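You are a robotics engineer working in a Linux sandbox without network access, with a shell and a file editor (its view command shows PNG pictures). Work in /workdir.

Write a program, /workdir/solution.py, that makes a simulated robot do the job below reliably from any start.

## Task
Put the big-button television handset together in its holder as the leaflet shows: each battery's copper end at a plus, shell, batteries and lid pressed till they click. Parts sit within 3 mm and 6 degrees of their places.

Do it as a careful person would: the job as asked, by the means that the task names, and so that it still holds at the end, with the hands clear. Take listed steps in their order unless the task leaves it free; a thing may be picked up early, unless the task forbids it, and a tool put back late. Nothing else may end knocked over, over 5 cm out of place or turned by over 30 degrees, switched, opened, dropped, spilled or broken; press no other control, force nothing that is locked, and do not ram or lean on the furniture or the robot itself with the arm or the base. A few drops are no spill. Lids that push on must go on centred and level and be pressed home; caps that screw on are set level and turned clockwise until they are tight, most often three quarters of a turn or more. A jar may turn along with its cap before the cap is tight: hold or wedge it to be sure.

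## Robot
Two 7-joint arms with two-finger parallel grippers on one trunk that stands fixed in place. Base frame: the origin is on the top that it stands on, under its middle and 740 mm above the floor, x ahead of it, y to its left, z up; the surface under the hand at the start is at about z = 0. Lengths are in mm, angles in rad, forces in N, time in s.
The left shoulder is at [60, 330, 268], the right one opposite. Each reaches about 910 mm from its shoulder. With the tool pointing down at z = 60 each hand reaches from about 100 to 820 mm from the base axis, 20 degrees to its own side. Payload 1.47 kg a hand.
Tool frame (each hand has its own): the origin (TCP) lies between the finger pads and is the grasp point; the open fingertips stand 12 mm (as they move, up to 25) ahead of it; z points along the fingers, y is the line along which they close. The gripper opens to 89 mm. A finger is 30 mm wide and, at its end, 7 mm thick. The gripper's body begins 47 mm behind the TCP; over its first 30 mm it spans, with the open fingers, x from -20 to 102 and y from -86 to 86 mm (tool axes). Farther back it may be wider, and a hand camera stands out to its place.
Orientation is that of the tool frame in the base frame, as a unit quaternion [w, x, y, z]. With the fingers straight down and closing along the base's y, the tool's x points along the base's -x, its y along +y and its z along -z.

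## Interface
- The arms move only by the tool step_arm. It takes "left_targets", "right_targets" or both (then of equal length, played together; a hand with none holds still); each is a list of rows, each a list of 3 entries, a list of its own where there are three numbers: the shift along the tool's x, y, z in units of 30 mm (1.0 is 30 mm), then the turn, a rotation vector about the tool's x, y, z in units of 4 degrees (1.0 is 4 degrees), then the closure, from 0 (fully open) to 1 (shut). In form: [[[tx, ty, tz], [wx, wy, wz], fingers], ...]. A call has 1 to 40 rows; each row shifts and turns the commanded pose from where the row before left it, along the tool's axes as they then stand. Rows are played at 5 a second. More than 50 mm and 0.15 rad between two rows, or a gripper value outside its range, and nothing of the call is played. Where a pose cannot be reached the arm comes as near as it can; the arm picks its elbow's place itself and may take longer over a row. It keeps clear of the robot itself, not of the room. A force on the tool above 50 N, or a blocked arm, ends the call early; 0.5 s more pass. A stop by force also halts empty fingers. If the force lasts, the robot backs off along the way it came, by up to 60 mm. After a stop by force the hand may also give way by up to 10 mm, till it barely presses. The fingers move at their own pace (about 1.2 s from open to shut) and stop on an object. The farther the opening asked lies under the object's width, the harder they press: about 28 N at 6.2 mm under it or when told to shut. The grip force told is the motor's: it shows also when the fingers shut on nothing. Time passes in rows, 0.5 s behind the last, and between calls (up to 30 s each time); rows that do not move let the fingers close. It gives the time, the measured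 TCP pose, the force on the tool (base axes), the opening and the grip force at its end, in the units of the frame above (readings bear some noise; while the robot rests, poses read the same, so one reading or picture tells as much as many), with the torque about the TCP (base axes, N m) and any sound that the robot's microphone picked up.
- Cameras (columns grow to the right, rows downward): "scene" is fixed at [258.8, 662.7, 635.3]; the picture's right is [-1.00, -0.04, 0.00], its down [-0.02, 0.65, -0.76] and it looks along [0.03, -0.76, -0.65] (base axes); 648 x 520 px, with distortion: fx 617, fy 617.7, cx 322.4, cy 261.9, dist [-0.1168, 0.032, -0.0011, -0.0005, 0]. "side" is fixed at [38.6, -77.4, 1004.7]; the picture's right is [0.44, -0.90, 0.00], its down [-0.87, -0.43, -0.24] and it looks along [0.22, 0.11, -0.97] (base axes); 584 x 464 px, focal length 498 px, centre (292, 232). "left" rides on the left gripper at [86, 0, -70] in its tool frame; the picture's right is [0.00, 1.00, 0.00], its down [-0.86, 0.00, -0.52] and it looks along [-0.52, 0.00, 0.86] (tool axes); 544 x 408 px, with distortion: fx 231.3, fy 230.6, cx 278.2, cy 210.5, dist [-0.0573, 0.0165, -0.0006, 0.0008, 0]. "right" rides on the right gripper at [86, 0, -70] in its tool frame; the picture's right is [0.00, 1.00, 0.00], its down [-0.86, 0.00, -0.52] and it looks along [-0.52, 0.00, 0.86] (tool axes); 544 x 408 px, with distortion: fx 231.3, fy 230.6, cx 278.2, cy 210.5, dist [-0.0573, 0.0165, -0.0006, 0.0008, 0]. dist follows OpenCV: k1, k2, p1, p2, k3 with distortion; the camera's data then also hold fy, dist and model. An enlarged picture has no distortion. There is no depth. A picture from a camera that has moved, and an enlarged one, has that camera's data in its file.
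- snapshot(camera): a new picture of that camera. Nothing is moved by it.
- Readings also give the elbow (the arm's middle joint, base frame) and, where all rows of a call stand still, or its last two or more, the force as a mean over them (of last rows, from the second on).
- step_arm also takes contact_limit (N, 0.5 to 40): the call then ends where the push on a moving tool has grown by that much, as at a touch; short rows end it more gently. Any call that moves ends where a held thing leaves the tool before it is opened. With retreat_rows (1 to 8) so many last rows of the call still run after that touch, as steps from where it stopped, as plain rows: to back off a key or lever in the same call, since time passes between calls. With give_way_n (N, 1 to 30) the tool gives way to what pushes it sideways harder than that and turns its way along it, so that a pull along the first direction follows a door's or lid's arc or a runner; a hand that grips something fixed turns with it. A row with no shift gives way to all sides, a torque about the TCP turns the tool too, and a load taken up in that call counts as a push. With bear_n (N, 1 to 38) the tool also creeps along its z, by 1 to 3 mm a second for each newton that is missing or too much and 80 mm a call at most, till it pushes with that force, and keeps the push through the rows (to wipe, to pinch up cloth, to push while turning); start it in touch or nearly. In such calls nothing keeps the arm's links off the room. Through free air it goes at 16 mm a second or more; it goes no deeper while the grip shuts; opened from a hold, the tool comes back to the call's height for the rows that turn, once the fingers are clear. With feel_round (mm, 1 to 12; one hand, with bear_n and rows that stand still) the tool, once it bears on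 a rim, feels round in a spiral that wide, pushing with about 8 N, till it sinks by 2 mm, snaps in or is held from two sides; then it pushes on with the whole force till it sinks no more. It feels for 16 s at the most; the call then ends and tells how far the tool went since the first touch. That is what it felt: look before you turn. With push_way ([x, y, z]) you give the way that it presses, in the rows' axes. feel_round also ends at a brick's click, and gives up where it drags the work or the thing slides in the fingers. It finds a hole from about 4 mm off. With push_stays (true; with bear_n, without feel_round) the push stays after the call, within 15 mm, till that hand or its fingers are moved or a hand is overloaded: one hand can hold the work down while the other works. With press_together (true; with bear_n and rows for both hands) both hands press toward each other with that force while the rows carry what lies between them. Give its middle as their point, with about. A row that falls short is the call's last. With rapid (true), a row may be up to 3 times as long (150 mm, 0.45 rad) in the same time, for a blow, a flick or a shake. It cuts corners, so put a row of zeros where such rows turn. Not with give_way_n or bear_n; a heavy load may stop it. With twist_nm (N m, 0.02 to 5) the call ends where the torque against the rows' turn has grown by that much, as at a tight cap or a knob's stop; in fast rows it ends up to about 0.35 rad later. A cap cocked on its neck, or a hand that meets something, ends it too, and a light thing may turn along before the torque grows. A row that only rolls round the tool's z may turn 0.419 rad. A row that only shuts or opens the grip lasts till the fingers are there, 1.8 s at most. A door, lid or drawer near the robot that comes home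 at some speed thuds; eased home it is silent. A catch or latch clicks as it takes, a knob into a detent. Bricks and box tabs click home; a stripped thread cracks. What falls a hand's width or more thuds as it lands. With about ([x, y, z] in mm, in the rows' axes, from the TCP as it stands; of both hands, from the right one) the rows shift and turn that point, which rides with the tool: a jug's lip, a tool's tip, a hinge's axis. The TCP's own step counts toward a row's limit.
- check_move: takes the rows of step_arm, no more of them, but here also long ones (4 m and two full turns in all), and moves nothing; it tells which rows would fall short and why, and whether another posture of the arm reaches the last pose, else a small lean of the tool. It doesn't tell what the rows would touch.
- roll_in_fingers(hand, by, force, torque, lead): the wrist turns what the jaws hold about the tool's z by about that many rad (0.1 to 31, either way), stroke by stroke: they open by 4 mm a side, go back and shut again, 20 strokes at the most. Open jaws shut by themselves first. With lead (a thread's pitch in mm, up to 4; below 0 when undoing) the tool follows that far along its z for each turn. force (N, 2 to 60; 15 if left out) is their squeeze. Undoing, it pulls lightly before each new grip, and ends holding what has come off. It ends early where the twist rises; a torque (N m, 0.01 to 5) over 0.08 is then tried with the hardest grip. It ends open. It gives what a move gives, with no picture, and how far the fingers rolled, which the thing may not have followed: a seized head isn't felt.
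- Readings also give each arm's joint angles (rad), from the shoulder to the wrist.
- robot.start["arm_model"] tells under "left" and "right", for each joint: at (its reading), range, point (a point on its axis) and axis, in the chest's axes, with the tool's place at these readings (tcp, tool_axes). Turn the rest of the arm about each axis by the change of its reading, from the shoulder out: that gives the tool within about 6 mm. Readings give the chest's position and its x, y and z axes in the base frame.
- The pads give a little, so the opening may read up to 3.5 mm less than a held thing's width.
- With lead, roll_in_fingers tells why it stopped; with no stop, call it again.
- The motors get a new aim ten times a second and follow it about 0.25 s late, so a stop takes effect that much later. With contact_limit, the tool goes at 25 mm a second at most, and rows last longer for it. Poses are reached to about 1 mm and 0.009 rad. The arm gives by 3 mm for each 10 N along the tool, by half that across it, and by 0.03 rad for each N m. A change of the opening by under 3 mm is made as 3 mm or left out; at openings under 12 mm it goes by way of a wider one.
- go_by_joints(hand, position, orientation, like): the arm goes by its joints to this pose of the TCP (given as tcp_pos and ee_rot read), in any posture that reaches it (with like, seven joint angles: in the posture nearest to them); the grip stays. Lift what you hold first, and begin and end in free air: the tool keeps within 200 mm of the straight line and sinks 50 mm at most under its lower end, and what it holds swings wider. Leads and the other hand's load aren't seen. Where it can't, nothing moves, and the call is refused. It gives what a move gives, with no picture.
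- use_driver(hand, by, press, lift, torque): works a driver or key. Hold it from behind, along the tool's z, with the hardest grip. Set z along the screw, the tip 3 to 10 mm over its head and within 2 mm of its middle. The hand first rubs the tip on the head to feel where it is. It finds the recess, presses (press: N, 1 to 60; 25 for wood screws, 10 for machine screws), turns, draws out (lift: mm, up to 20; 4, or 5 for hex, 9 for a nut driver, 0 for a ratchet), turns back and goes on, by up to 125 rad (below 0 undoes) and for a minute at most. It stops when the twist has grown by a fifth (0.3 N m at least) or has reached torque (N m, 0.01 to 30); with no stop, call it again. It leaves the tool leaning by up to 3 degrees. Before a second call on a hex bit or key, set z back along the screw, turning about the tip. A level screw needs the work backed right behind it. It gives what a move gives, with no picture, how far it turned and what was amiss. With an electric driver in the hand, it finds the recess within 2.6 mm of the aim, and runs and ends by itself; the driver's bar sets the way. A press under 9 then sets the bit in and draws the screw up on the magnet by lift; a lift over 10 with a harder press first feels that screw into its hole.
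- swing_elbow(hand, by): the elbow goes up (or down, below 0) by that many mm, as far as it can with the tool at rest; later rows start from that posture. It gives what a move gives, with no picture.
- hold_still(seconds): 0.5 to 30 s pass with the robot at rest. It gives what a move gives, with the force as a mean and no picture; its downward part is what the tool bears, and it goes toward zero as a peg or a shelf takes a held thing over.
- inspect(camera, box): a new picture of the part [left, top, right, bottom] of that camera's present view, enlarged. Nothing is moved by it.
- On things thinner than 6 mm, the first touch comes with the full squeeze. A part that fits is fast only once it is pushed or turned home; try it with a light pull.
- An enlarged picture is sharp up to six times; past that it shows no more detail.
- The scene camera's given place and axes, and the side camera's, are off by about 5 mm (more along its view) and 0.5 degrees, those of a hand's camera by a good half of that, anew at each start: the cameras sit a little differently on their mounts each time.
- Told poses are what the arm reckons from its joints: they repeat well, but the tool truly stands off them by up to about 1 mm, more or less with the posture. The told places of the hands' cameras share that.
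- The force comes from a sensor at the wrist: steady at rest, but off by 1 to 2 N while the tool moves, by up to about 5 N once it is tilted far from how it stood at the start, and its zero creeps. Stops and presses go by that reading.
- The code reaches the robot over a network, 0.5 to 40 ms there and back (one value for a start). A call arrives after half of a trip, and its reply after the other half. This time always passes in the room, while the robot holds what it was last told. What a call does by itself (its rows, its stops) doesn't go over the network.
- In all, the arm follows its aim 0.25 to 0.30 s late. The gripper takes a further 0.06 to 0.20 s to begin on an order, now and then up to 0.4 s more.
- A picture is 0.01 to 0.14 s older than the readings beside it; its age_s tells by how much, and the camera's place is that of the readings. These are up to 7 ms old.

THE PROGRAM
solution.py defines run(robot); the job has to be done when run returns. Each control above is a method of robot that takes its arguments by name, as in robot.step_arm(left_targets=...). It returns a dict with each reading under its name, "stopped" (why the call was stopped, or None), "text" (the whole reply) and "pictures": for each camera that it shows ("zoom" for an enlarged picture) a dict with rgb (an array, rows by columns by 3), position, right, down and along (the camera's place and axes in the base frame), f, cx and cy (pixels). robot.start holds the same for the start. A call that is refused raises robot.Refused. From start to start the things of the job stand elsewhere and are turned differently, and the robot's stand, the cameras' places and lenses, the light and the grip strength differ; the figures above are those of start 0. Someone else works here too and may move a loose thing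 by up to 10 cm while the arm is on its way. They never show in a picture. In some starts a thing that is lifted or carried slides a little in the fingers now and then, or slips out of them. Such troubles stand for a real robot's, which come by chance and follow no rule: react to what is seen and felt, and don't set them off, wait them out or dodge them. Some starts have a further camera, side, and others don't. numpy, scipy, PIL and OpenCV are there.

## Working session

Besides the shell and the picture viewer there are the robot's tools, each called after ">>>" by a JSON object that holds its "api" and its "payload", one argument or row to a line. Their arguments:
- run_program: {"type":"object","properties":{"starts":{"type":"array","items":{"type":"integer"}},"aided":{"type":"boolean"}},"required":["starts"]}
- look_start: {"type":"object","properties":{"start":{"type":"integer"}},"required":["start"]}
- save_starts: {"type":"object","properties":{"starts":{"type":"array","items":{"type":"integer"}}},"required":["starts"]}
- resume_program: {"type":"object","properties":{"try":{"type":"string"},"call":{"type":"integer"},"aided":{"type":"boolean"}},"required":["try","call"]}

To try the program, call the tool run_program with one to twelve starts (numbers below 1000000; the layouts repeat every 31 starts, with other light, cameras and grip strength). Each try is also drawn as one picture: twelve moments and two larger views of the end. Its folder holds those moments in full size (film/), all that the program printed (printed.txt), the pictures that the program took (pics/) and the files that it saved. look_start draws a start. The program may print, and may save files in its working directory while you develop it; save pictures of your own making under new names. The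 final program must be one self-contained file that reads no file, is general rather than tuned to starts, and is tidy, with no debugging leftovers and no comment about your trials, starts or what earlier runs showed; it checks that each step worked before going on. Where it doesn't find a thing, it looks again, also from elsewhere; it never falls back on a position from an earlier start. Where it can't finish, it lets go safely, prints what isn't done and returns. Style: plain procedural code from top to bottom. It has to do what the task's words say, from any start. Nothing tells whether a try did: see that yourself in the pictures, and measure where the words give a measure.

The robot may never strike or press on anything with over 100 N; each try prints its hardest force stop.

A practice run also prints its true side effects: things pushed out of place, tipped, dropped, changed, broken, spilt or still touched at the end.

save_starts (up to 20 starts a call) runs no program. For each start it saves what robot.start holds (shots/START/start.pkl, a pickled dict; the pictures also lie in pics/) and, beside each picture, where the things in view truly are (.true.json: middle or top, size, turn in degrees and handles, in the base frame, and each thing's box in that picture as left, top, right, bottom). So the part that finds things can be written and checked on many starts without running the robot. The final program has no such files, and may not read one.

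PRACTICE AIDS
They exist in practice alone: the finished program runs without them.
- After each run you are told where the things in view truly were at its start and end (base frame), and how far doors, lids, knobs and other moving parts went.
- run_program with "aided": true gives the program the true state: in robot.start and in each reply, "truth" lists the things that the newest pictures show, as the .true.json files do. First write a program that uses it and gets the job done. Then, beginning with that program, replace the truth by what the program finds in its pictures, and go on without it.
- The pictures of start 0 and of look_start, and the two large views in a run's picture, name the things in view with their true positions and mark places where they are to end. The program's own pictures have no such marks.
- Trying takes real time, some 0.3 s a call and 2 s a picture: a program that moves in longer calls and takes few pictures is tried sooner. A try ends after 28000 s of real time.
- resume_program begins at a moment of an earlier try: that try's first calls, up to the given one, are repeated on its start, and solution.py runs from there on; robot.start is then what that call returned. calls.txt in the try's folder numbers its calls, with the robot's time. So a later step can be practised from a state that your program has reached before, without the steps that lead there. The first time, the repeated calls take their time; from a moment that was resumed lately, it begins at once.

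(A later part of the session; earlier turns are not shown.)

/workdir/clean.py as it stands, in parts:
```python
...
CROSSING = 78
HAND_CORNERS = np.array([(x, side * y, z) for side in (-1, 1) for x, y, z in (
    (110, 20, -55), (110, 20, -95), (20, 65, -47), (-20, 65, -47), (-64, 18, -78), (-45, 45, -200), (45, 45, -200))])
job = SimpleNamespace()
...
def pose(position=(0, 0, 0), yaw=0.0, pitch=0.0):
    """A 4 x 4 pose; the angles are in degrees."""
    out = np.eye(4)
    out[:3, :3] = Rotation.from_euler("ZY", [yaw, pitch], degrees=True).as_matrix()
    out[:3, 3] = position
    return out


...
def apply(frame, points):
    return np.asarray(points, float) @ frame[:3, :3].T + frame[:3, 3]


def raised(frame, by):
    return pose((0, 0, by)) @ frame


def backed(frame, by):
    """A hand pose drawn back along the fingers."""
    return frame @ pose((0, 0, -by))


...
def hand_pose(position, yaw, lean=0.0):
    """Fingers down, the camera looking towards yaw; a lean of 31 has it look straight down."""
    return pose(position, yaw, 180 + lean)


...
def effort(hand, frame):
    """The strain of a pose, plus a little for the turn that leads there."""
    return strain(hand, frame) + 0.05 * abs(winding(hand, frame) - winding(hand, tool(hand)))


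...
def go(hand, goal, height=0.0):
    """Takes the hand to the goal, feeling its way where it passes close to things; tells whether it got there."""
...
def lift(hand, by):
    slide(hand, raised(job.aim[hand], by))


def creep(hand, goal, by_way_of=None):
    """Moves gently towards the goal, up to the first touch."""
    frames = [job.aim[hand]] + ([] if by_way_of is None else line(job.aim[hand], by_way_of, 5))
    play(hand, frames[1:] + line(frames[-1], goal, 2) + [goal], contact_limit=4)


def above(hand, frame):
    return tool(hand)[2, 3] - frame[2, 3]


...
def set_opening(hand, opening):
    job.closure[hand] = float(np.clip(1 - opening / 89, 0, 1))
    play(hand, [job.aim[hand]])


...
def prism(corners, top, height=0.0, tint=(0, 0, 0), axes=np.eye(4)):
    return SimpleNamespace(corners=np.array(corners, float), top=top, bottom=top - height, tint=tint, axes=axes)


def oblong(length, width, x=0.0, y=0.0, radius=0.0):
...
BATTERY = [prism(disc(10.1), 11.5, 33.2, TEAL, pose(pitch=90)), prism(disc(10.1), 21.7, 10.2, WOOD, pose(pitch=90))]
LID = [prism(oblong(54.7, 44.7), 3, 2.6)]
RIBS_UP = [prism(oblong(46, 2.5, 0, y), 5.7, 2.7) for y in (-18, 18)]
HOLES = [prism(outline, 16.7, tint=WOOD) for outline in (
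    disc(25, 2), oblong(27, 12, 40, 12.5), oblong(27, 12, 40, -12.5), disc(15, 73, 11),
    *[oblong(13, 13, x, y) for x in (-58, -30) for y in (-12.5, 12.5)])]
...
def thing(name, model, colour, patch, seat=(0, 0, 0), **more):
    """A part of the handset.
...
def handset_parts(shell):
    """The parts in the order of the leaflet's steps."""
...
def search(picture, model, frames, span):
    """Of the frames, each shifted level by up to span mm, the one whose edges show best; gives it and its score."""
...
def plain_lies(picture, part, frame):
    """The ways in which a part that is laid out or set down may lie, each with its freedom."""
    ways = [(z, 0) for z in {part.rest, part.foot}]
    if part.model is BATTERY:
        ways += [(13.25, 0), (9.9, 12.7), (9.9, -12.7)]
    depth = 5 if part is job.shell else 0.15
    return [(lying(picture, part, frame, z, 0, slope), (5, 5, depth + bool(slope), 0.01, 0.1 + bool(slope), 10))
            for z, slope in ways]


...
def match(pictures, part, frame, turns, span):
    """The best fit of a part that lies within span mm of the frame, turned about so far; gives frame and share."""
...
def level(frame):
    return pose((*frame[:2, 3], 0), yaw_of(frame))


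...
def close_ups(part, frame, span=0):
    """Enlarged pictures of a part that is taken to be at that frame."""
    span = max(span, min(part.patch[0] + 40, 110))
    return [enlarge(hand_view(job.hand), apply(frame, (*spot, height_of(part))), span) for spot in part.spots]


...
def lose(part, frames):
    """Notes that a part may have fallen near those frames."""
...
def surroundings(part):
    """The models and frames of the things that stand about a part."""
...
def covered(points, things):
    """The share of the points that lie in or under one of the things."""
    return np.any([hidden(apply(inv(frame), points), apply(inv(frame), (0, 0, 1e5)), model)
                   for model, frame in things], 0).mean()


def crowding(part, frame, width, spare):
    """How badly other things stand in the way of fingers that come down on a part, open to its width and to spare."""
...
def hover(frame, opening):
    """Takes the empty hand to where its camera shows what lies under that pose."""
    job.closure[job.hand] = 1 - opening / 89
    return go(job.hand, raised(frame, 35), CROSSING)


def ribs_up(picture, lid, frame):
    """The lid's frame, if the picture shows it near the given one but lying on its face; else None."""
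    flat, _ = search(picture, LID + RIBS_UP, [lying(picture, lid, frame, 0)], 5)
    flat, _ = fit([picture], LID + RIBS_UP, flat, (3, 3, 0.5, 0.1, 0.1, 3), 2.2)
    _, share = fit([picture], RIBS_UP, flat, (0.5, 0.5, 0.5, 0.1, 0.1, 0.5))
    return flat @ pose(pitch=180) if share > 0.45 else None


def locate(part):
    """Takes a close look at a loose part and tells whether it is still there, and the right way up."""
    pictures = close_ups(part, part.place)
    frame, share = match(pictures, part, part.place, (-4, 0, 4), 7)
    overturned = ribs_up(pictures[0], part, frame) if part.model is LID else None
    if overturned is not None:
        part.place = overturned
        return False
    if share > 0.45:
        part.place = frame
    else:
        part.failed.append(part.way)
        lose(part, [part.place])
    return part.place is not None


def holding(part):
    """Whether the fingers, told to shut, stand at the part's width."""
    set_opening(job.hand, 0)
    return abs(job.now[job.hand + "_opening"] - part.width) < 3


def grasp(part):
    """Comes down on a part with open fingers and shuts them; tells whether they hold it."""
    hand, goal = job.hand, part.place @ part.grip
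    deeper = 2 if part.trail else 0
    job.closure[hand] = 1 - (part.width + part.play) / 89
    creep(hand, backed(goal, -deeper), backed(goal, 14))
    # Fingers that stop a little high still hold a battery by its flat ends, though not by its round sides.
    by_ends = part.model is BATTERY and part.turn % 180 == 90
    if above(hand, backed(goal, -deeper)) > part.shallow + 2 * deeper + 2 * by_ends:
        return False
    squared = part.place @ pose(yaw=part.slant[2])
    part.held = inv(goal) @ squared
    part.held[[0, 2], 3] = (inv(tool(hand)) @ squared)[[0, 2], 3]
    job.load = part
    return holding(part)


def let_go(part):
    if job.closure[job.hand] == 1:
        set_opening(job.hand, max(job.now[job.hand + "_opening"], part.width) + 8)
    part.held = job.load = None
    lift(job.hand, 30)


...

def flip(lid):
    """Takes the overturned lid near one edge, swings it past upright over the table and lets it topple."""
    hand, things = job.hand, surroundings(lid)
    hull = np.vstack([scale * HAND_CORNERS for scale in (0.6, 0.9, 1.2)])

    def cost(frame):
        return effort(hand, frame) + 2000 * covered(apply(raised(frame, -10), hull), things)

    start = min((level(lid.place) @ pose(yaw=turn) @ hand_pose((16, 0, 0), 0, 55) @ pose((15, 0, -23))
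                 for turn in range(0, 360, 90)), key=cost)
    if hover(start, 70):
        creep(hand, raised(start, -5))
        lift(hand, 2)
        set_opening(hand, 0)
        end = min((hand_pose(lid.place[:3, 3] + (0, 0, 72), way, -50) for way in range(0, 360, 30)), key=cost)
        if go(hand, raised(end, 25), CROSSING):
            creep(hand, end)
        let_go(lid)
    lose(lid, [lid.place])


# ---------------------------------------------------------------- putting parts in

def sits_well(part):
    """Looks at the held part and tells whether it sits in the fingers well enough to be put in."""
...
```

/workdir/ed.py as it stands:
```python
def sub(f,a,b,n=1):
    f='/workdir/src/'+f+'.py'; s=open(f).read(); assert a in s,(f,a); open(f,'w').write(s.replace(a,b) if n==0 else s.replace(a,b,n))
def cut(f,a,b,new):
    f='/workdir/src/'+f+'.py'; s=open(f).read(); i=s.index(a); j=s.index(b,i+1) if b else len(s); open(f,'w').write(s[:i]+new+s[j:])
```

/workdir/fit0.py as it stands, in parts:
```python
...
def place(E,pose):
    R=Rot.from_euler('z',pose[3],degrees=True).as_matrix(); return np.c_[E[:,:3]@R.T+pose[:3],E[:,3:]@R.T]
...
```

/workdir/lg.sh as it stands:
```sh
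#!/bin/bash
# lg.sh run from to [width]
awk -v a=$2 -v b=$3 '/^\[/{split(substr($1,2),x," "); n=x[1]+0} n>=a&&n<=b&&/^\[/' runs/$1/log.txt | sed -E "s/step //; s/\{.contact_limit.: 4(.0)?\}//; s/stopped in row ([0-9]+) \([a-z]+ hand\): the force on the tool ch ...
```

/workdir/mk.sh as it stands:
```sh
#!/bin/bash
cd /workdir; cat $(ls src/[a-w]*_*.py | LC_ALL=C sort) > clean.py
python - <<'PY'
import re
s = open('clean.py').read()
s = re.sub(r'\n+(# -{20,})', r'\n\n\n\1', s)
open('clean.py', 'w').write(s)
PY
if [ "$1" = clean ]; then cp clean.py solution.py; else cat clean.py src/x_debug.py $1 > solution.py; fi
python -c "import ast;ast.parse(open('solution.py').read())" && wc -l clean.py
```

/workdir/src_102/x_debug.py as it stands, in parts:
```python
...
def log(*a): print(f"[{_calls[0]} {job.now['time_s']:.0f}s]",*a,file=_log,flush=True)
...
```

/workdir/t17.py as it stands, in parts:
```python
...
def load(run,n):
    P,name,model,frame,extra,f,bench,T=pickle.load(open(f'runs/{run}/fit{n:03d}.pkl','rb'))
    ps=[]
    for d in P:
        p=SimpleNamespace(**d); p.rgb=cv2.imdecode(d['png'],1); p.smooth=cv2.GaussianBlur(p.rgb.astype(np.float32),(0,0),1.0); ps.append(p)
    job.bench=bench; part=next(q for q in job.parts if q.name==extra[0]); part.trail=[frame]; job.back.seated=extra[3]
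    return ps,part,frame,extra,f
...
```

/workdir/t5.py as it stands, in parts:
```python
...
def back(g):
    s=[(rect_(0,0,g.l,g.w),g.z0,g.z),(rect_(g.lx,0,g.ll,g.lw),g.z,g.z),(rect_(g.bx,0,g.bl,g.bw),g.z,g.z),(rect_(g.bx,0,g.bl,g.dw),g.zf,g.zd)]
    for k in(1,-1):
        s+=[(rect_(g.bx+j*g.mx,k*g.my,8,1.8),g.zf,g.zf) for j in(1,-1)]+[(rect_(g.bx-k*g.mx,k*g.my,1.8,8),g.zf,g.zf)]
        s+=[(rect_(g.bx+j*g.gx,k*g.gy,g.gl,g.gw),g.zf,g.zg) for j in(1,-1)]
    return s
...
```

```bash
cd /workdir; ./lg.sh 104_start235 298 425 190 | grep -v '^.\{0,14\}fit#.*identify'
```

```text
[298 365s] r creep/set_down 12 (-0.10,-110.55,26.12 y-0.16 t0.2,-0.0) F [0.3 0.2 0.7] o 44.8 J0.7,-0.2,0.1 TOUCH 10
[299 366s] r set_opening/let_go/set_d 1 (-0.10,-110.55,26.02 y-0.16 t0.0,-0.0) F [ 0.5 -0.1 0.2] o 52.7 J0.7,-0.2,0.1 
[300 367s] r slide/lift/let_go 4 (0.20,-110.55,55.92 y-0.16 t0.2,-0.0) F [ 0.5 0. -0.1] o 52.7 J0.7,-0.3,0.1 
[301 377s] r go/hover 37 (-26.20,-110.41,60.32 y179.59 t55.2,0.1) F [-0.6 -0.6 -0.6] o 70.0 J2.0,0.6,-0.9 
[302 382s] r creep/flip/flip 21 (-26.30,-110.51,23.12 y179.67 t55.2,-0.0) F [-1.3 -0.1 0.3] o 70.0 J1.9,0.7,-0.8 TOUCH 21
[303 383s] r slide/lift/flip 2 (-26.20,-110.41,25.12 y179.59 t55.2,0.1) F [-0.8 -0.1 -0.2] o 70.0 J1.9,0.7,-0.8 
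[304 385s] r set_opening/flip/flip 1 (-26.70,-110.21,25.92 y179.67 t55.2,-0.0) F [-1.1 -0.5 3.7] o 44.8 J1.9,0.7,-0.8 
[305 386s] swin r straighten/go/flip 0 (-26.50,-110.01,25.92 y179.67 t55.2,-0.0) F [-0.6 0.2 4. ] o 44.8 J1.6,0.6,-0.5 {'hand': 'right', 'by': 300} 
[306 394s] r go/flip 40 (-12.50,-110.33,88.82 y0.02 t-49.9,0.2) F [-0.8 -0.1 -0.3] o 44.8 J3.0,-1.1,-1.7 
[307 395s] r go/flip 2 (0.60,-110.65,100.32 y-0.05 t-50.1,0.3) F [-0.6 -0.1 -0.6] o 44.8 J2.9,-1.0,-1.7 
[308 397s] r slide/lift/change_postur 7 (0.30,-110.35,170.22 y-0.05 t-50.1,0.3) F [-0.7 -0.3 -0.3] o 44.8 J2.9,-1.0,-1.5 
[309 401s] go_b r change_posture/straighte 0 (1.10,-110.85,170.12 y-0.05 t-50.1,0.3) F [-0.6 0. -0.3] o 44.8 J0.7,0.0,0.5 {'hand': 'right', 'position': [245.0, -140.4, 170], 'orientation': [
[310 402s] r go/flip 4 (0.20,-110.65,100.82 y-0.19 t-49.9,0.1) F [-0.7 -0.1 -0.1] o 44.8 J0.7,0.2,0.4 
[311 406s] r creep/flip/flip 14 (-0.80,-110.14,76.02 y-0.19 t-49.9,0.1) F [-0.9 -0.2 -0.3] o 44.8 J0.7,0.3,0.4 
[312 407s] r set_opening/let_go/flip 1 (-0.80,-110.14,75.92 y-0.19 t-49.9,0.1) F [-0.5 -0.2 -0.3] o 52.7 J0.7,0.3,0.4 
[313 408s] r slide/lift/let_go 4 (-0.30,-110.45,105.52 y-0.19 t-49.9,0.1) F [-0.7 -0.2 -0.2] o 52.7 J0.7,0.2,0.4 
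[315 412s] r go/look_down 17 (0.04,-81.15,202.92 y-89.84 t-15.2,0.1) F [-0.1 -0.6 0.1] o 88.7 J0.4,-0.4,0.2 
[319 416s] r go/look_down 4 (-12.31,-118.33,105.62 y-93.81 t-15.0,-0.2) F [ 0.1 -0.8 0.3] o 88.7 J0.4,-0.4,0.3 
[322 421s] r go/look_down 13 (-28.80,-110.81,202.42 y-0.09 t-15.4,-0.1) F [ 0. -0.4 0.4] o 88.7 J0.7,-0.4,0.3 
[326 427s] r go/look_down 14 (-13.72,-120.93,100.02 y-91.12 t-14.9,0.0) F [ 0. -0.9 0.1] o 88.7 J0.4,-0.3,0.3 
[329 431s] r go/look_down 6 (-0.60,-37.74,241.72 y-90.10 t-15.1,-0.1) F [-0.2 -0.9 0. ] o 88.7 J0.3,-0.3,0.2 
[333 435s] r go/look_down 5 (-11.12,-121.93,100.42 y-90.08 t-15.1,0.0) F [-0.2 -1.2 0.2] o 88.7 J0.4,-0.3,0.3 
[336 439s] r go/look_down 7 (-0.04,76.75,254.52 y-89.85 t-0.3,-0.2) F [0.5 0. 0.2] o 88.7 J0.2,-0.2,0.2 
[340 443s] r go/look_down 7 (-11.41,-116.43,105.32 y-89.94 t-14.6,0.2) F [-0.1 -0.8 0.2] o 88.7 J0.4,-0.3,0.3 
[342 443s] ==== plan battery lid right 90 (-22, -11, 0) TRAIL (-11.78,-111.55,-0.36 y-179.67 t-1.9,-8.8)
[343 447s] r go/hover 2 (-13.51,-118.23,81.42 y-89.99 t-13.3,1.7) F [ 0. -0.7 0.2] o 74.9 J0.4,-0.3,0.4 
[344 451s] r creep/grasp 19 (-13.11,-118.63,23.82 y-89.99 t-13.3,1.7) F [ 0.2 -0.9 0.2] o 68.8 J0.4,-0.1,0.4 
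[345 453s] r set_opening/holding/gras 1 (-13.91,-116.83,25.92 y-90.23 t-13.0,1.7) F [-0.5 -0.4 5.1] o 55.3 J0.4,-0.1,0.4 
[346 454s] r set_opening/holding/set_ 1 (-13.91,-116.83,25.92 y-90.23 t-12.8,1.7) F [-0.5 -0.4 5.2] o 55.3 J0.4,-0.1,0.4 
[347 456s] r go/set_down 8 (-18.81,-114.82,41.62 y-89.65 t-22.1,0.4) F [-0.3 -1.2 0.2] o 55.3 J0.4,-0.0,0.3 
[348 457s] r set_opening/holding/set_ 1 (-18.91,-114.62,41.72 y-89.65 t-22.1,0.4) F [-0.1 -1.3 0.1] o 55.3 J0.4,-0.0,0.3 
[349 459s] r creep/set_down 11 (-19.81,-113.12,31.22 y-89.74 t-22.3,-0.1) F [-0.5 -0.8 1. ] o 55.3 J0.4,0.0,0.3 TOUCH 8
[350 460s] r set_opening/let_go/set_d 1 (-19.71,-113.72,31.02 y-89.74 t-22.3,-0.1) F [ 0. -1.3 0. ] o 64.1 J0.4,0.0,0.3 
[351 462s] r slide/lift/let_go 4 (-19.41,-113.42,61.52 y-89.74 t-22.1,-0.1) F [-0.2 -1.2 -0.1] o 64.1 J0.4,-0.1,0.3 
[352 462s] ==== plan battery lid right 180 (0, 0, 0) (-19.83,-109.77,3.70 y-179.67 t0.0,0.0)
[353 466s] r go/hover 16 (-49.85,-0.58,100.92 y0.32 t-0.1,0.1) F [ 0.4 -0.2 0.3] o 59.9 J0.4,-0.1,0.3 
[354 466s] fit#14 measure_base BACK 1.00 (-0.23,-0.68,23.02 y-0.03 t0.0,-0.0) d (0.03,0.01,0.00 y-0.02 t0.0,0.0)
[354 466s] fit#15 measure_base BACK 1.00 (-0.23,-0.68,23.02 y-0.03 t0.0,-0.0) d (0.03,0.01,0.00 y-0.02 t0.0,0.0)
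[355 467s] r go/hover 5 (-20.00,-110.32,60.92 y0.24 t-0.2,-0.0) F [0.7 0.3 0.5] o 64.8 J0.6,-0.3,0.3 
[356 467s] fit#16 locate LID 0.67 (-22.94,-108.48,3.69 y178.91 t0.0,0.0) d (3.11,-1.31,-0.01 y-1.42 t0.0,0.0)
[356 467s] fit#17 ribs_up shell 0.89 (-19.83,-109.01,0.21 y178.89 t0.0,-0.0) d (0.05,-0.06,0.19 y-0.02 t0.0,-0.0)
[356 467s] fit#18 ribs_up RIBS_UP 0.85 (-19.77,-109.01,0.33 y178.90 t0.0,-0.0) d (-0.07,-0.00,0.11 y0.00 t-0.0,0.0)
[356 467s] !!!! FAILED locate battery lid
[357 477s] r go/hover 37 (-46.40,-108.88,60.72 y179.30 t54.8,-0.0) F [-0.5 -0.2 -0.3] o 70.0 J1.9,0.6,-0.8 
[358 482s] r creep/flip/flip 22 (-46.20,-108.68,23.02 y178.76 t54.9,-0.1) F [-0.6 -0.2 0.7] o 70.0 J1.9,0.7,-0.7 TOUCH 22
[359 483s] r slide/lift/flip 2 (-46.00,-108.78,25.32 y178.76 t54.9,-0.1) F [-0.5 -0.5 -0.3] o 70.0 J1.9,0.7,-0.7 
[360 485s] r set_opening/flip/flip 1 (-46.70,-108.68,26.02 y178.83 t54.9,-0.0) F [-1.1 0.6 3.4] o 44.8 J1.9,0.7,-0.7 
[361 486s] swin r straighten/go/flip 0 (-46.40,-108.38,26.02 y178.94 t55.0,-0.1) F [0. 0.1 2.8] o 44.8 J1.5,0.6,-0.3 {'hand': 'right', 'by': 300} 
[362 494s] r go/flip 36 (-19.50,-109.22,96.92 y-30.00 t-50.2,0.1) F [-1. -1.3 -0.3] o 44.8 J3.0,-0.7,-2.0 
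[363 496s] r slide/lift/change_postur 8 (-19.50,-109.22,170.32 y-30.23 t-50.1,-0.0) F [-1.1 -1.4 -0.4] o 44.8 J2.9,-0.6,-1.8 
[364 497s] swin r straighten/go/flip 0 (-19.40,-109.32,170.12 y-30.07 t-50.0,0.1) F [-1. -1.3 -0.3] o 44.8 J3.0,-0.4,-2.0 {'hand': 'right', 'by': 300} 
[365 499s] r go/flip 5 (-20.00,-109.52,97.02 y-30.07 t-50.0,0.1) F [-0.9 -1.4 -0.4] o 44.8 J3.0,-0.7,-2.0 
[366 502s] r creep/flip/flip 14 (-20.90,-109.12,72.02 y-30.23 t-50.1,-0.0) F [-0.9 -1.4 -0.3] o 44.8 J3.0,-0.8,-2.0 
[367 504s] r set_opening/let_go/flip 1 (-20.90,-109.12,72.02 y-30.23 t-50.1,-0.0) F [-0.7 -1.2 0.1] o 52.7 J3.0,-0.8,-2.0 
[368 505s] r slide/lift/let_go 4 (-20.40,-109.52,101.52 y-30.07 t-50.0,0.1) F [-0.6 -1.3 -0.2] o 52.7 J3.0,-0.8,-1.9 
[370 507s] r slide/lift/change_postur 7 (-20.20,-109.42,170.42 y-30.23 t-50.1,-0.0) F [-0.6 -1.4 -0.3] o 88.7 J2.9,-0.7,-1.8 
[371 510s] go_b r change_posture/straighte 0 (-20.30,-109.72,170.22 y-29.91 t-49.8,-0.1) F [-0.6 -1.2 -0.1] o 88.7 J0.6,0.2,0.4 {'hand': 'right', 'position': [246.1, -119.4, 170], 'orientati
[372 514s] r go/look_down 13 (-19.76,-80.62,202.02 y-90.41 t-14.9,0.2) F [ 0.3 -0.9 0.1] o 88.7 J0.4,-0.4,0.3 
[376 520s] r go/look_down 17 (-5.08,-94.14,101.82 y37.84 t-15.2,-0.2) F [0.9 0. 0.3] o 88.7 J0.7,-0.4,0.2 
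[378 520s] ==== plan battery lid right 180 (0, 0, 0) TRAIL (-17.25,-102.71,7.64 y127.79 t-0.5,2.7)
[379 526s] r go/hover 15 (-16.19,-101.22,84.32 y-52.28 t-0.6,-2.6) F [ 0.8 -0.4 0.3] o 64.8 J0.5,-0.4,0.3 
[380 530s] r creep/grasp 19 (-15.69,-101.92,28.22 y-52.28 t-0.6,-2.6) F [ 0.8 -0.4 0.3] o 58.9 J0.5,-0.1,0.3 
[381 532s] r set_opening/holding/gras 1 (-15.59,-101.92,28.32 y-52.28 t-0.6,-2.6) F [ 0.7 -0.7 0.6] o 44.8 J0.5,-0.1,0.3 
[382 534s] r set_opening/holding/set_ 1 (-16.09,-100.92,32.72 y-52.38 t-0.2,-2.0) F [ 0.4 -0.8 0.5] o 0.0 J0.5,-0.2,0.3 stopped in row 1 (right hand): the force on the tool passed its limit 
[383 535s] r set_opening/holding/set_ 1 (-16.69,-100.22,33.52 y-52.38 t-0.2,-2.1) F [ 0.7 -0.1 0.2] o 0.0 J0.5,-0.2,0.3 
[384 537s] r set_opening/let_go/set_d 1 (-16.79,-100.22,33.52 y-52.38 t-0.2,-2.1) F [ 0.8 -0.2 0.3] o 52.7 J0.5,-0.2,0.3 
[385 538s] r slide/lift/let_go 4 (-16.49,-100.42,63.22 y-52.49 t-0.1,-2.1) F [ 0.8 -0.5 0.3] o 52.7 J0.5,-0.3,0.3 
[387 540s] r go/look_down 9 (-7.34,-67.94,202.92 y-90.24 t-15.2,-0.3) F [ 0. -1.2 0. ] o 88.7 J0.3,-0.4,0.2 
[391 547s] r go/look_down 17 (-23.40,-105.71,102.42 y37.34 t-15.1,-0.1) F [ 0.7 -0.1 0.4] o 88.7 J0.7,-0.4,0.3 
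[393 547s] ==== plan battery lid right 180 (0, 0, 0) TRAIL (-34.96,-113.36,7.78 y126.77 t-0.5,2.7)
[394 553s] r go/hover 15 (-34.51,-112.90,84.72 y-53.37 t-0.5,-2.7) F [ 0.9 -0.4 0.4] o 64.8 J0.6,-0.4,0.3 
[395 557s] r creep/grasp 19 (-34.51,-111.70,28.12 y-53.22 t-0.5,-2.7) F [ 0.6 -0.5 0.4] o 58.9 J0.5,-0.1,0.4 
[396 559s] r set_opening/holding/gras 1 (-34.50,-111.60,28.22 y-53.22 t-0.5,-2.7) F [ 0.7 -0.7 0.4] o 45.2 J0.5,-0.1,0.4 
[397 560s] r set_opening/holding/set_ 1 (-34.50,-111.60,28.22 y-53.22 t-0.5,-2.7) F [ 0.7 -0.5 0.5] o 45.2 J0.5,-0.1,0.4 
[398 562s] r go/set_down 7 (-40.83,-129.89,39.32 y-53.25 t0.0,-0.1) F [ 0.7 -0.4 0.1] o 45.2 J0.6,-0.2,0.5 
[399 563s] r set_opening/holding/set_ 1 (-40.93,-129.79,39.52 y-53.25 t0.0,-0.1) F [ 0.5 -0.4 0.2] o 45.2 J0.6,-0.2,0.4 
[400 565s] r creep/set_down 12 (-41.33,-129.69,29.12 y-53.25 t0.0,-0.1) F [ 0.6 -0.3 1.3] o 45.2 J0.5,-0.2,0.5 TOUCH 8
[401 566s] r set_opening/let_go/set_d 1 (-40.13,-129.69,29.02 y-53.25 t0.4,0.1) F [ 0.7 -0.6 0.2] o 53.3 J0.5,-0.2,0.5 
[402 568s] r slide/lift/let_go 4 (-40.93,-129.69,59.02 y-53.25 t0.5,0.0) F [ 0.8 -0.2 0.2] o 53.3 J0.6,-0.3,0.4 
[403 568s] ==== plan battery lid right 180 (0, 0, 0) (-40.81,-130.38,3.70 y126.77 t0.0,0.0)
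[404 570s] r go/hover 9 (-49.15,0.12,100.32 y0.00 t-0.2,-0.0) F [ 0.9 -0.3 0.2] o 59.9 J0.5,-0.1,0.2 
[405 570s] fit#23 measure_base BACK 1.00 (-0.55,-0.75,23.02 y-0.05 t0.0,-0.0) d (-0.32,-0.08,-0.00 y-0.02 t0.0,0.0)
[405 570s] fit#24 measure_base BACK 1.00 (-0.56,-0.75,23.02 y-0.05 t0.0,-0.0) d (0.16,-0.08,-0.00 y-0.02 t0.0,0.0)
[406 573s] r go/hover 9 (-41.13,-130.89,61.72 y-52.99 t-0.3,0.1) F [ 0.9 -0.3 0.2] o 64.8 J0.6,-0.3,0.4 
[407 573s] fit#25 locate LID 0.93 (-39.03,-131.57,3.81 y126.78 t-0.0,-0.0) d (-2.02,-0.71,0.11 y0.01 t-0.0,-0.0)
[407 573s] fit#26 ribs_up shell 0.35 (-32.11,-130.26,0.28 y126.80 t-0.0,0.0) d (0.17,-0.42,0.26 y0.02 t-0.0,0.0)
[407 573s] fit#27 ribs_up RIBS_UP 0.28 (-32.03,-130.34,0.31 y126.75 t-0.0,-0.0) d (-0.11,-0.02,0.03 y-0.05 t0.0,-0.0)
[408 576s] r creep/grasp 14 (-38.93,-131.69,25.52 y-52.99 t-0.3,0.1) F [ 0.7 -0.5 0.2] o 58.9 J0.5,-0.1,0.5 
[409 578s] r set_opening/holding/gras 1 (-38.93,-131.79,25.52 y-52.99 t-0.3,0.1) F [ 0.7 -0.5 0.5] o 45.2 J0.5,-0.1,0.5 
[410 582s] r go/put_in 12 (-49.05,-1.18,75.92 y-0.24 t0.2,0.2) F [ 0.7 -0.1 0.1] o 45.2 J0.5,-0.0,0.2 
[411 582s] fit#28 sits_well LID 0.52 (-49.01,-1.00,54.20 y179.71 t0.2,-0.2) d (-0.36,-0.12,-0.00 y-0.05 t0.0,-0.0)
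[411 582s] slid [np.float64(0.4), np.float64(0.33), 0.0, 0.0]
[412 584s] r creep/lower_in 7 (-50.05,-0.38,67.92 y-0.16 t0.1,-0.1) F [ 0.9 -1.4 0.8] o 45.2 J0.5,0.0,0.2 TOUCH 7
[413 585s] r bear/lower_in 5 (-49.15,-0.58,66.72 y-0.24 t-0.0,0.0) F [-0.9 -3.3 5.6] o 45.2 J0.5,0.0,0.2 {'bear_n': 6} 
[414 587s] r set_opening/let_go/put_i 1 (-49.05,-0.68,66.72 y-0.16 t0.2,-0.0) F [ 0.9 -0.2 0.2] o 52.7 J0.5,0.0,0.2 
[415 588s] r slide/lift/let_go 4 (-50.15,-0.78,95.12 y-0.16 t0.2,-0.0) F [ 0.9 -0.4 -0.1] o 52.7 J0.5,-0.1,0.2 
[416 589s] r go/hover 2 (-50.05,-0.78,100.12 y-0.16 t0.2,-0.0) F [ 0.9 -0.5 0.2] o 68.8 J0.5,-0.1,0.2 
[417 589s] fit#29 seen_seated LID 0.80 (-48.62,0.11,42.87 y-179.88 t-0.1,0.0) d (-1.43,-0.82,-0.14 y0.16 t-0.0,0.0)
[418 591s] r set_opening/touch/press_ 1 (-50.05,-0.78,99.92 y-0.16 t0.2,-0.0) F [ 1. -0.4 0.1] o 0.0 J0.5,-0.1,0.2 
[419 592s] r go/touch 2 (-48.55,0.92,113.22 y-0.16 t0.2,-0.0) F [ 0.9 -0.4 0.1] o 0.0 J0.5,-0.1,0.2 
[420 595s] r creep/touch/press_home 15 (-48.35,0.92,72.82 y0.32 t0.2,0.0) F [ 1.1 -0.2 0.8] o 0.0 J0.5,-0.0,0.2 TOUCH 14
[421 597s] r bear/press_home 8 (-48.55,1.12,71.42 y0.32 t0.0,-0.2) F [-3.6 -3.8 12.8] o 0.0 J0.5,-0.0,0.2 {'bear_n': 12} {'heard': 'snap'}
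[422 599s] r slide/lift/press_home 4 (-48.05,0.52,96.92 y0.32 t0.2,0.0) F [ 1.2 -0.4 0. ] o 0.0 J0.5,-0.1,0.2 
[423 606s] r go/park 33 (545.97,-202.01,303.12 y-15.29 t-0.1,0.1) F [ 0.9 -0.5 0. ] o 0.0 J0.1,-0.9,-0.9 
```

View /workdir/runs/104_start235/film.png

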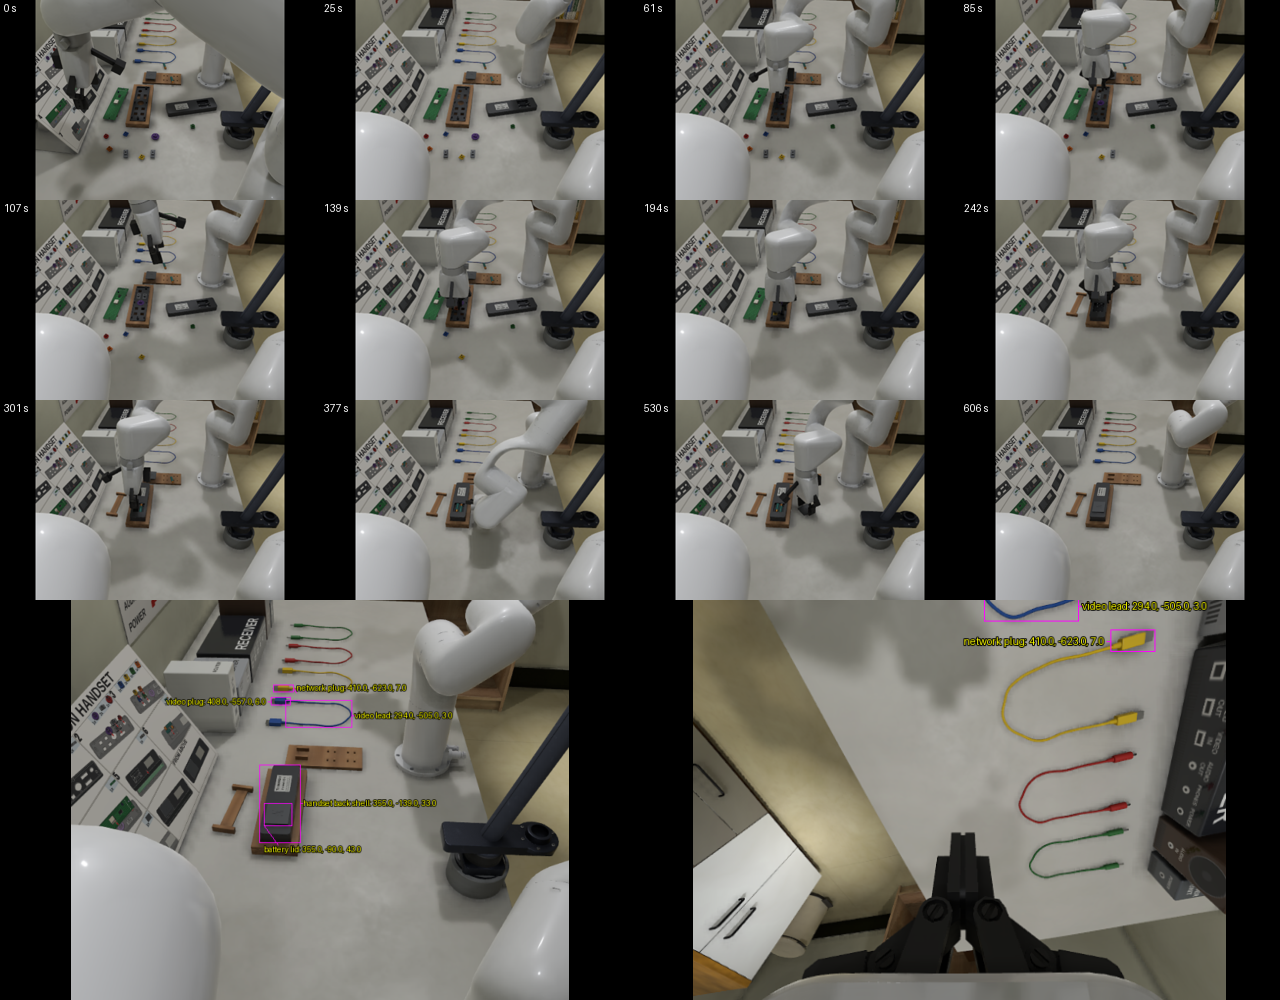

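```bash
cd /workdir; ./lg.sh 104_start235 313 393 150 | grep 'fit#'; python - <<'EOF'
import cv2,glob,numpy as np,re
L=[l for l in open('runs/104_start235/log.txt') if 'identify' in l and 'fit#' in l]
ims=[]
for l in L:
    n=int(re.search(r'fit#(\d+)',l)[1]); im=cv2.imread(f'runs/104_start235/fit{n:03d}.jpg'); im=cv2.resize(im,(544,408)); cv2.putText(im,str(n),(5,20),0,0.7,(0,255,255),2); ims.append(im)
ims=ims[:16]
while len(ims)%4: ims.append(ims[0]*0)
cv2.imwrite('v/x.jpg',np.vstack([np.hstack(ims[i:i+4]) for i in range(0,len(ims),4)]))
EOF
```

```text
[317 412s] fit#6 identify* LID 0.80 (-11.01,-103.72,7.26 y175.97 t3.4,-18.5) d (-0.43,6.49,-10.57 y-4.00 t3.4,-18.5)
[320 416s] fit#7 identify* LID 0.66 (-11.87,-108.09,0.43 y178.76 t0.0,1.2) d (0.23,6.36,-5.10 y1.69 t-2.6,19.8)
[324 421s] fit#8 identify* LID 0.89 (-13.02,-108.68,1.20 y179.01 t-4.3,-0.2) d (-9.69,-0.69,-16.62 y0.69 t-4.3,-0.2)
[327 427s] fit#9 identify* LID 0.70 (-11.86,-108.41,0.54 y178.66 t0.1,1.3) d (-1.10,-0.29,-0.74 y-0.24 t4.3,1.5)
[331 431s] fit#10 identify* LID 0.80 (-11.64,-106.95,2.25 y179.96 t-1.1,-18.6) d (0.26,11.71,-15.57 y0.09 t-1.1,-18.6)
[334 435s] fit#11 identify* LID 0.66 (-11.73,-108.34,0.54 y178.70 t0.1,1.2) d (0.12,1.86,-1.18 y-0.91 t0.9,19.9)
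[338 439s] fit#12 identify* LID 0.84 (-11.62,-102.09,7.36 y179.84 t-1.1,-16.2) d (0.07,12.36,-10.46 y-0.29 t-1.1,-16.2)
[341 443s] fit#13 identify* LID 0.79 (-11.78,-111.55,-0.36 y-179.67 t-1.9,-8.8) d (0.22,11.24,-4.77 y0.63 t-0.7,7.3)
[354 466s] fit#14 measure_base BACK 1.00 (-0.23,-0.68,23.02 y-0.03 t0.0,-0.0) d (0.03,0.01,0.00 y-0.02 t0.0,0.0)
[354 466s] fit#15 measure_base BACK 1.00 (-0.23,-0.68,23.02 y-0.03 t0.0,-0.0) d (0.03,0.01,0.00 y-0.02 t0.0,0.0)
[356 467s] fit#16 locate LID 0.67 (-22.94,-108.48,3.69 y178.91 t0.0,0.0) d (3.11,-1.31,-0.01 y-1.42 t0.0,0.0)
[356 467s] fit#17 ribs_up shell 0.89 (-19.83,-109.01,0.21 y178.89 t0.0,-0.0) d (0.05,-0.06,0.19 y-0.02 t0.0,-0.0)
[356 467s] fit#18 ribs_up RIBS_UP 0.85 (-19.77,-109.01,0.33 y178.90 t0.0,-0.0) d (-0.07,-0.00,0.11 y0.00 t-0.0,0.0)
[374 514s] fit#19 identify* LID 0.78 (-15.73,-102.56,3.59 y127.81 t1.0,1.0) d (-9.92,6.81,-14.23 y-0.39 t1.0,1.0)
[377 520s] fit#20 identify* LID 0.84 (-17.25,-102.71,7.64 y127.79 t-0.5,2.7) d (0.88,1.36,4.01 y-0.06 t-1.5,1.7)
[389 540s] fit#21 identify* LID 0.84 (-33.18,-113.61,3.71 y127.15 t0.0,0.0) d (-9.34,9.41,-14.11 y-0.55 t0.0,0.0)
[392 547s] fit#22 identify* LID 0.89 (-34.96,-113.36,7.78 y126.77 t-0.5,2.7) d (1.27,1.27,4.06 y-0.38 t-0.5,2.7)
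```

View /workdir/v/x.jpg

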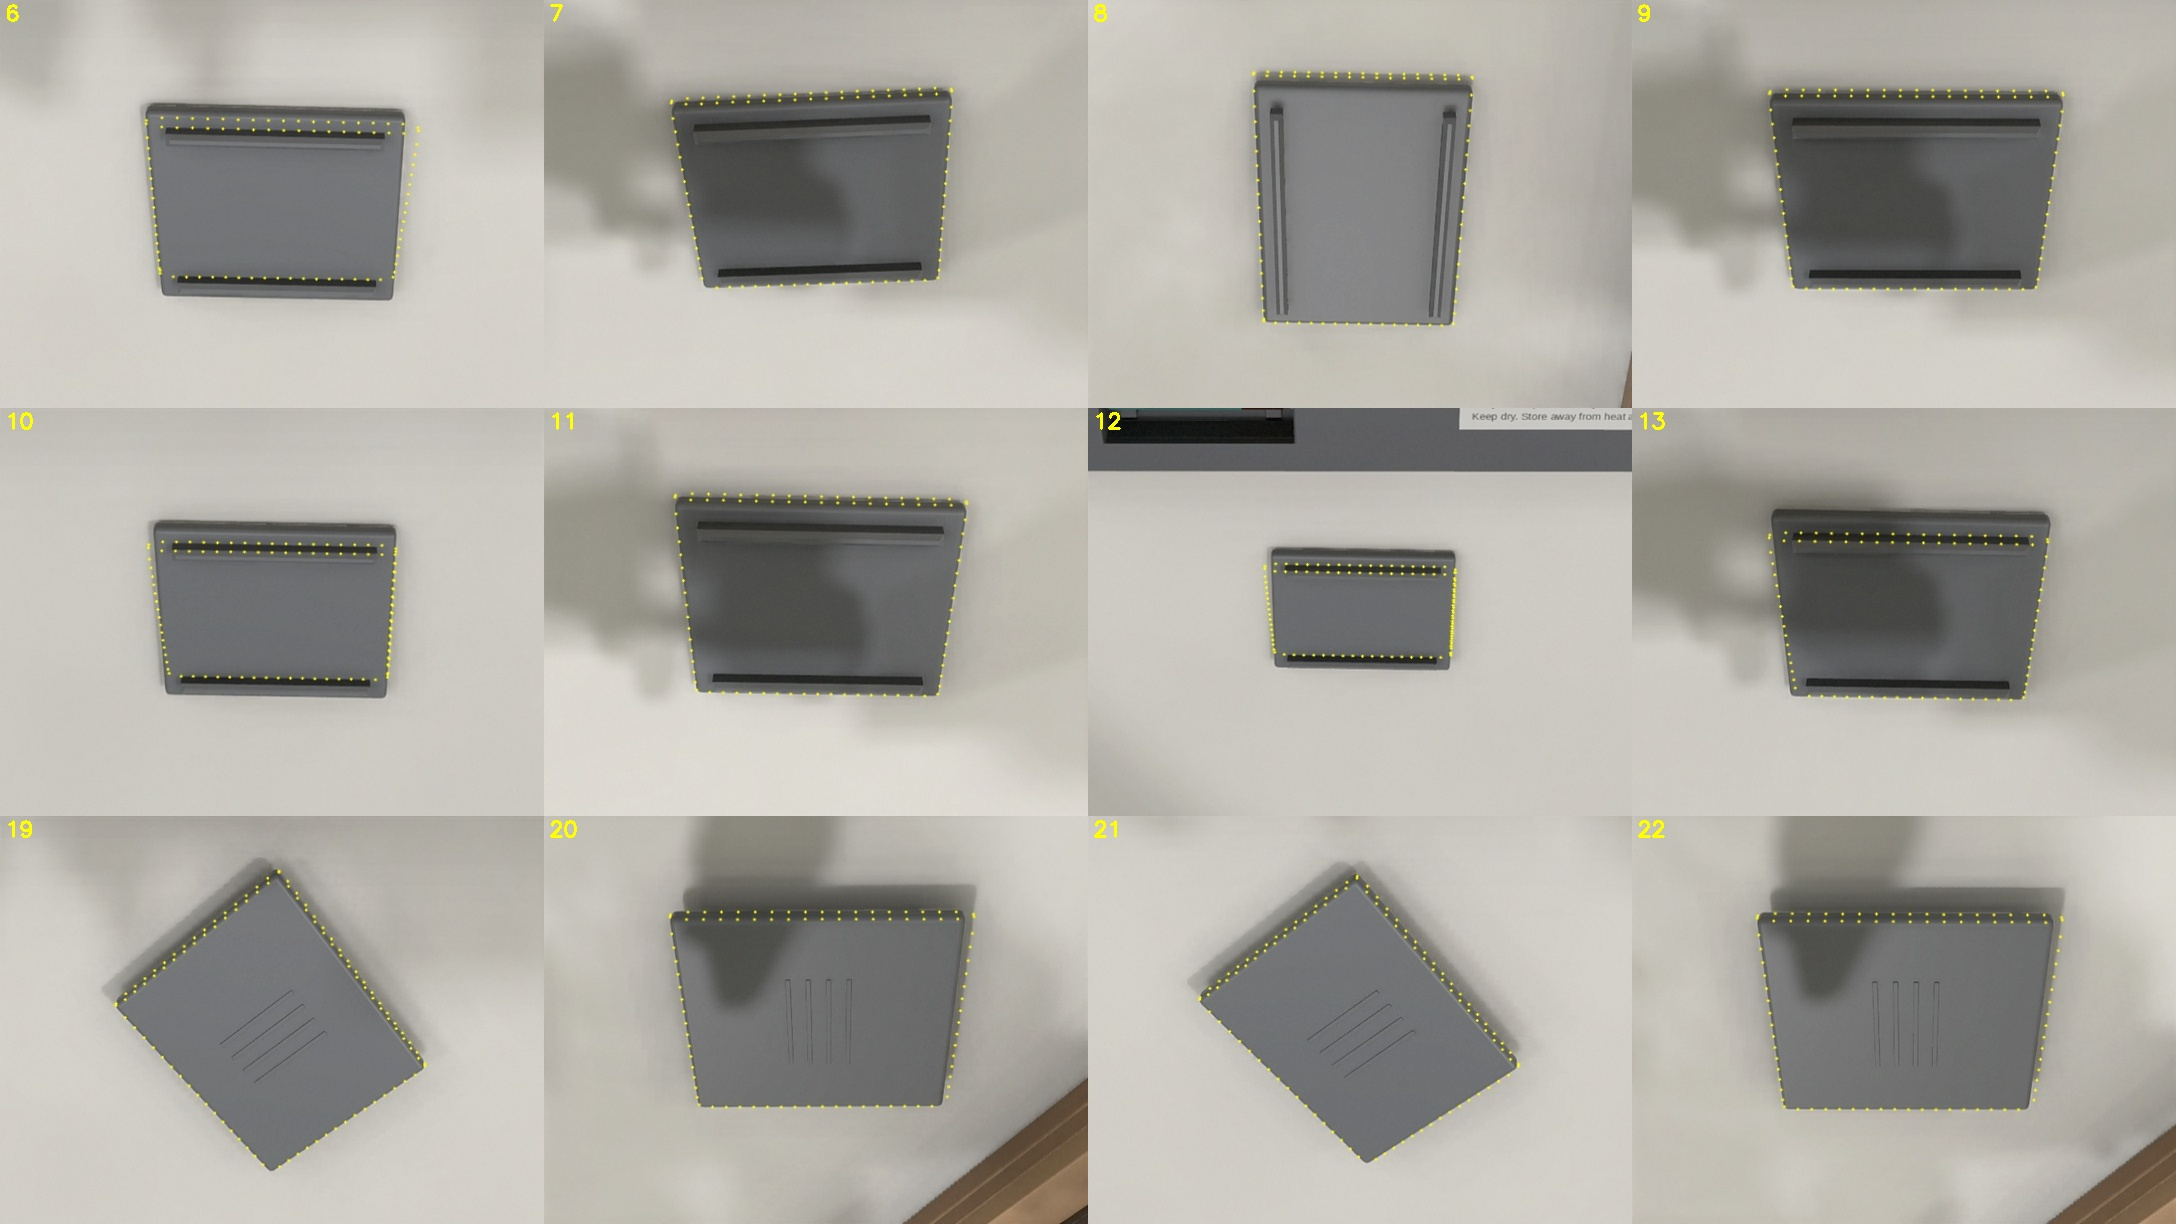

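```bash
cd /workdir; python - <<'EOF'
from ed import *
sub('bb_models','''LID = [prism(oblong(54.7, 44.7), 3, 2.6)]
RIBS_UP = [prism(oblong(46, 2.5, 0, y), 5.7, 2.7) for y in (-18, 18)]
''','''LID = [prism(oblong(54.7, 44.7), 3, 2.6), *[prism(oblong(46, 2.5, 0, y), 0.4, 2.7) for y in (-18, 18)]]
''')
cut('g_work','def ribs_up(','def holding(part):','''def locate(part):
    """Takes a close look at a loose part and tells whether it is still there, and the right way up."""
    frame, share = match(close_ups(part, part.place), part, part.place, (-4, 0, 4), 7)
    if share > 0.45:
        part.place = frame
    else:
        part.failed.append(part.way)
        lose(part, [part.place])
    return part.place is not None and part.place[2, 2] > 0


''')
sub('e_find','''        ways += [(13.25, 0), (9.9, 12.7), (9.9, -12.7)]
''','''        ways += [(13.25, 0), (9.9, 12.7), (9.9, -12.7)]
    if part.model is LID:
        ways += [(-6.6, 180)]
''')
sub('g_work','''    deeper = 2 if part.trail else 0
    job.closure[hand] = 1 - (part.width + part.play) / 89
    creep(hand, backed(goal, -deeper), backed(goal, 14))
''','''    doubt = 2 if part.trail else 0
    job.closure[hand] = 1 - (part.width + part.play) / 89
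    creep(hand, backed(goal, -doubt * (2.5 if part.model is LID else 1)), backed(goal, 14))
''')
sub('g_work','''    if above(hand, backed(goal, -deeper)) > part.shallow + 2 * deeper + 2 * by_ends:''','''    if above(hand, goal) > part.shallow + doubt + 2 * by_ends:''')
cut('g_work','def flip(lid):','# ---------------------------------------------------------------- putting parts in','''def flip(lid):
    """Takes the overturned lid near one edge, swings it past upright over the table and lets it topple."""
    hand, things, spot = job.hand, surroundings(lid), level(lid.place)
    hull = np.vstack([scale * HAND_CORNERS for scale in (0.6, 0.9, 1.2)])

    def cost(frame):
        return effort(hand, frame) + 2000 * covered(apply(raised(frame, -10), hull), things)

    starts = {turn: spot @ hand_pose((0, 0, 0), turn) @ pose((-16, 0, 0), pitch=55) @ pose((15, 0, -23))
              for turn in range(0, 360, 90)}
    turn = min(starts, key=lambda turn: cost(starts[turn]) + crowding(lid, starts[turn], lid.widths[turn % 180], 14))
    lid.failed.append((hand, turn, (0, 0, 0)))
    if hover(starts[turn], lid.widths[turn % 180] + 14):
        creep(hand, raised(starts[turn], -5))
        lift(hand, 2)
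        set_opening(hand, 0)
        end = min((spot @ hand_pose((0, 0, 72), way, -50) for way in range(0, 360, 30)), key=cost)
        if go(hand, raised(end, 25), CROSSING):
            creep(hand, end)
        let_go(lid)
    lose(lid, [spot])


''')
EOF
./mk.sh; python - <<'EOF'
exec(open('/workdir/clean.py').read())
np.set_printoptions(precision=2,suppress=True)
print(hand_pose((16, 0, 0), 0, 55) @ pose((15, 0, -23))); print(hand_pose((0, 0, 0), 0) @ pose((-16, 0, 0), pitch=55) @ pose((15, 0, -23)))
EOF
cat > t_lid4.py <<'EOF'
import sys,glob,json,cv2,numpy as np,re,os,pickle
exec(open('clean.py').read())
job.mount={}
job.shell=thing("front shell", HOLES, None, (196, 56)); job.parts=handset_parts(job.shell); job.back=job.parts[9]; job.back.seated=True
lid=job.parts[-1]
for f in sorted(glob.glob('runs/*/fit*.pkl')):
    P,name,model,frame,extra,res,bench,tl=pickle.load(open(f,'rb'))
    if name!='LID' or len(extra)!=4: continue
    pics=[]
    for p in P:
        rgb=cv2.imdecode(p.pop('png'),1); pics.append(SimpleNamespace(**p,rgb=rgb,smooth=cv2.GaussianBlur(rgb.astype(np.float32),(0,0),1.0)))
    lid.trail=[frame]
    g,s=match(pics,lid,frame,extra[1],extra[2])
    print(f[5:],'old z%.1f zz%.3f'%(res[2,3],res[2,2]),'new z%.1f zz%.3f %.2f'%(g[2,3],g[2,2],s),'moved %.1f'%norm(g[:3,3]-res[:3,3]),flush=True)
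EOF
timeout 550 python t_lid4.py > t_lid4.txt; wc -l t_lid4.txt; awk '$NF>0.3' t_lid4.txt
```

```text
1389 clean.py
[[-0.57  0.   -0.82 26.24]
 [ 0.    1.    0.    0.  ]
 [ 0.82  0.   -0.57 25.48]
 [ 0.    0.    0.    1.  ]]
[[-0.57  0.   -0.82 26.24]
 [ 0.    1.    0.    0.  ]
 [ 0.82  0.   -0.57 25.48]
 [ 0.    0.    0.    1.  ]]
0 t_lid4.txtTraceback (most recent call last):
  File "/workdir/t_lid4.py", line 7, in <module>
    P,name,model,frame,extra,res,bench,tl=pickle.load(open(f,'rb'))
    ^^^^^^^^^^^^^^^^^^^^^^^^^^^^^^^^^^^^^
ValueError: too many values to unpack (expected 8)
```

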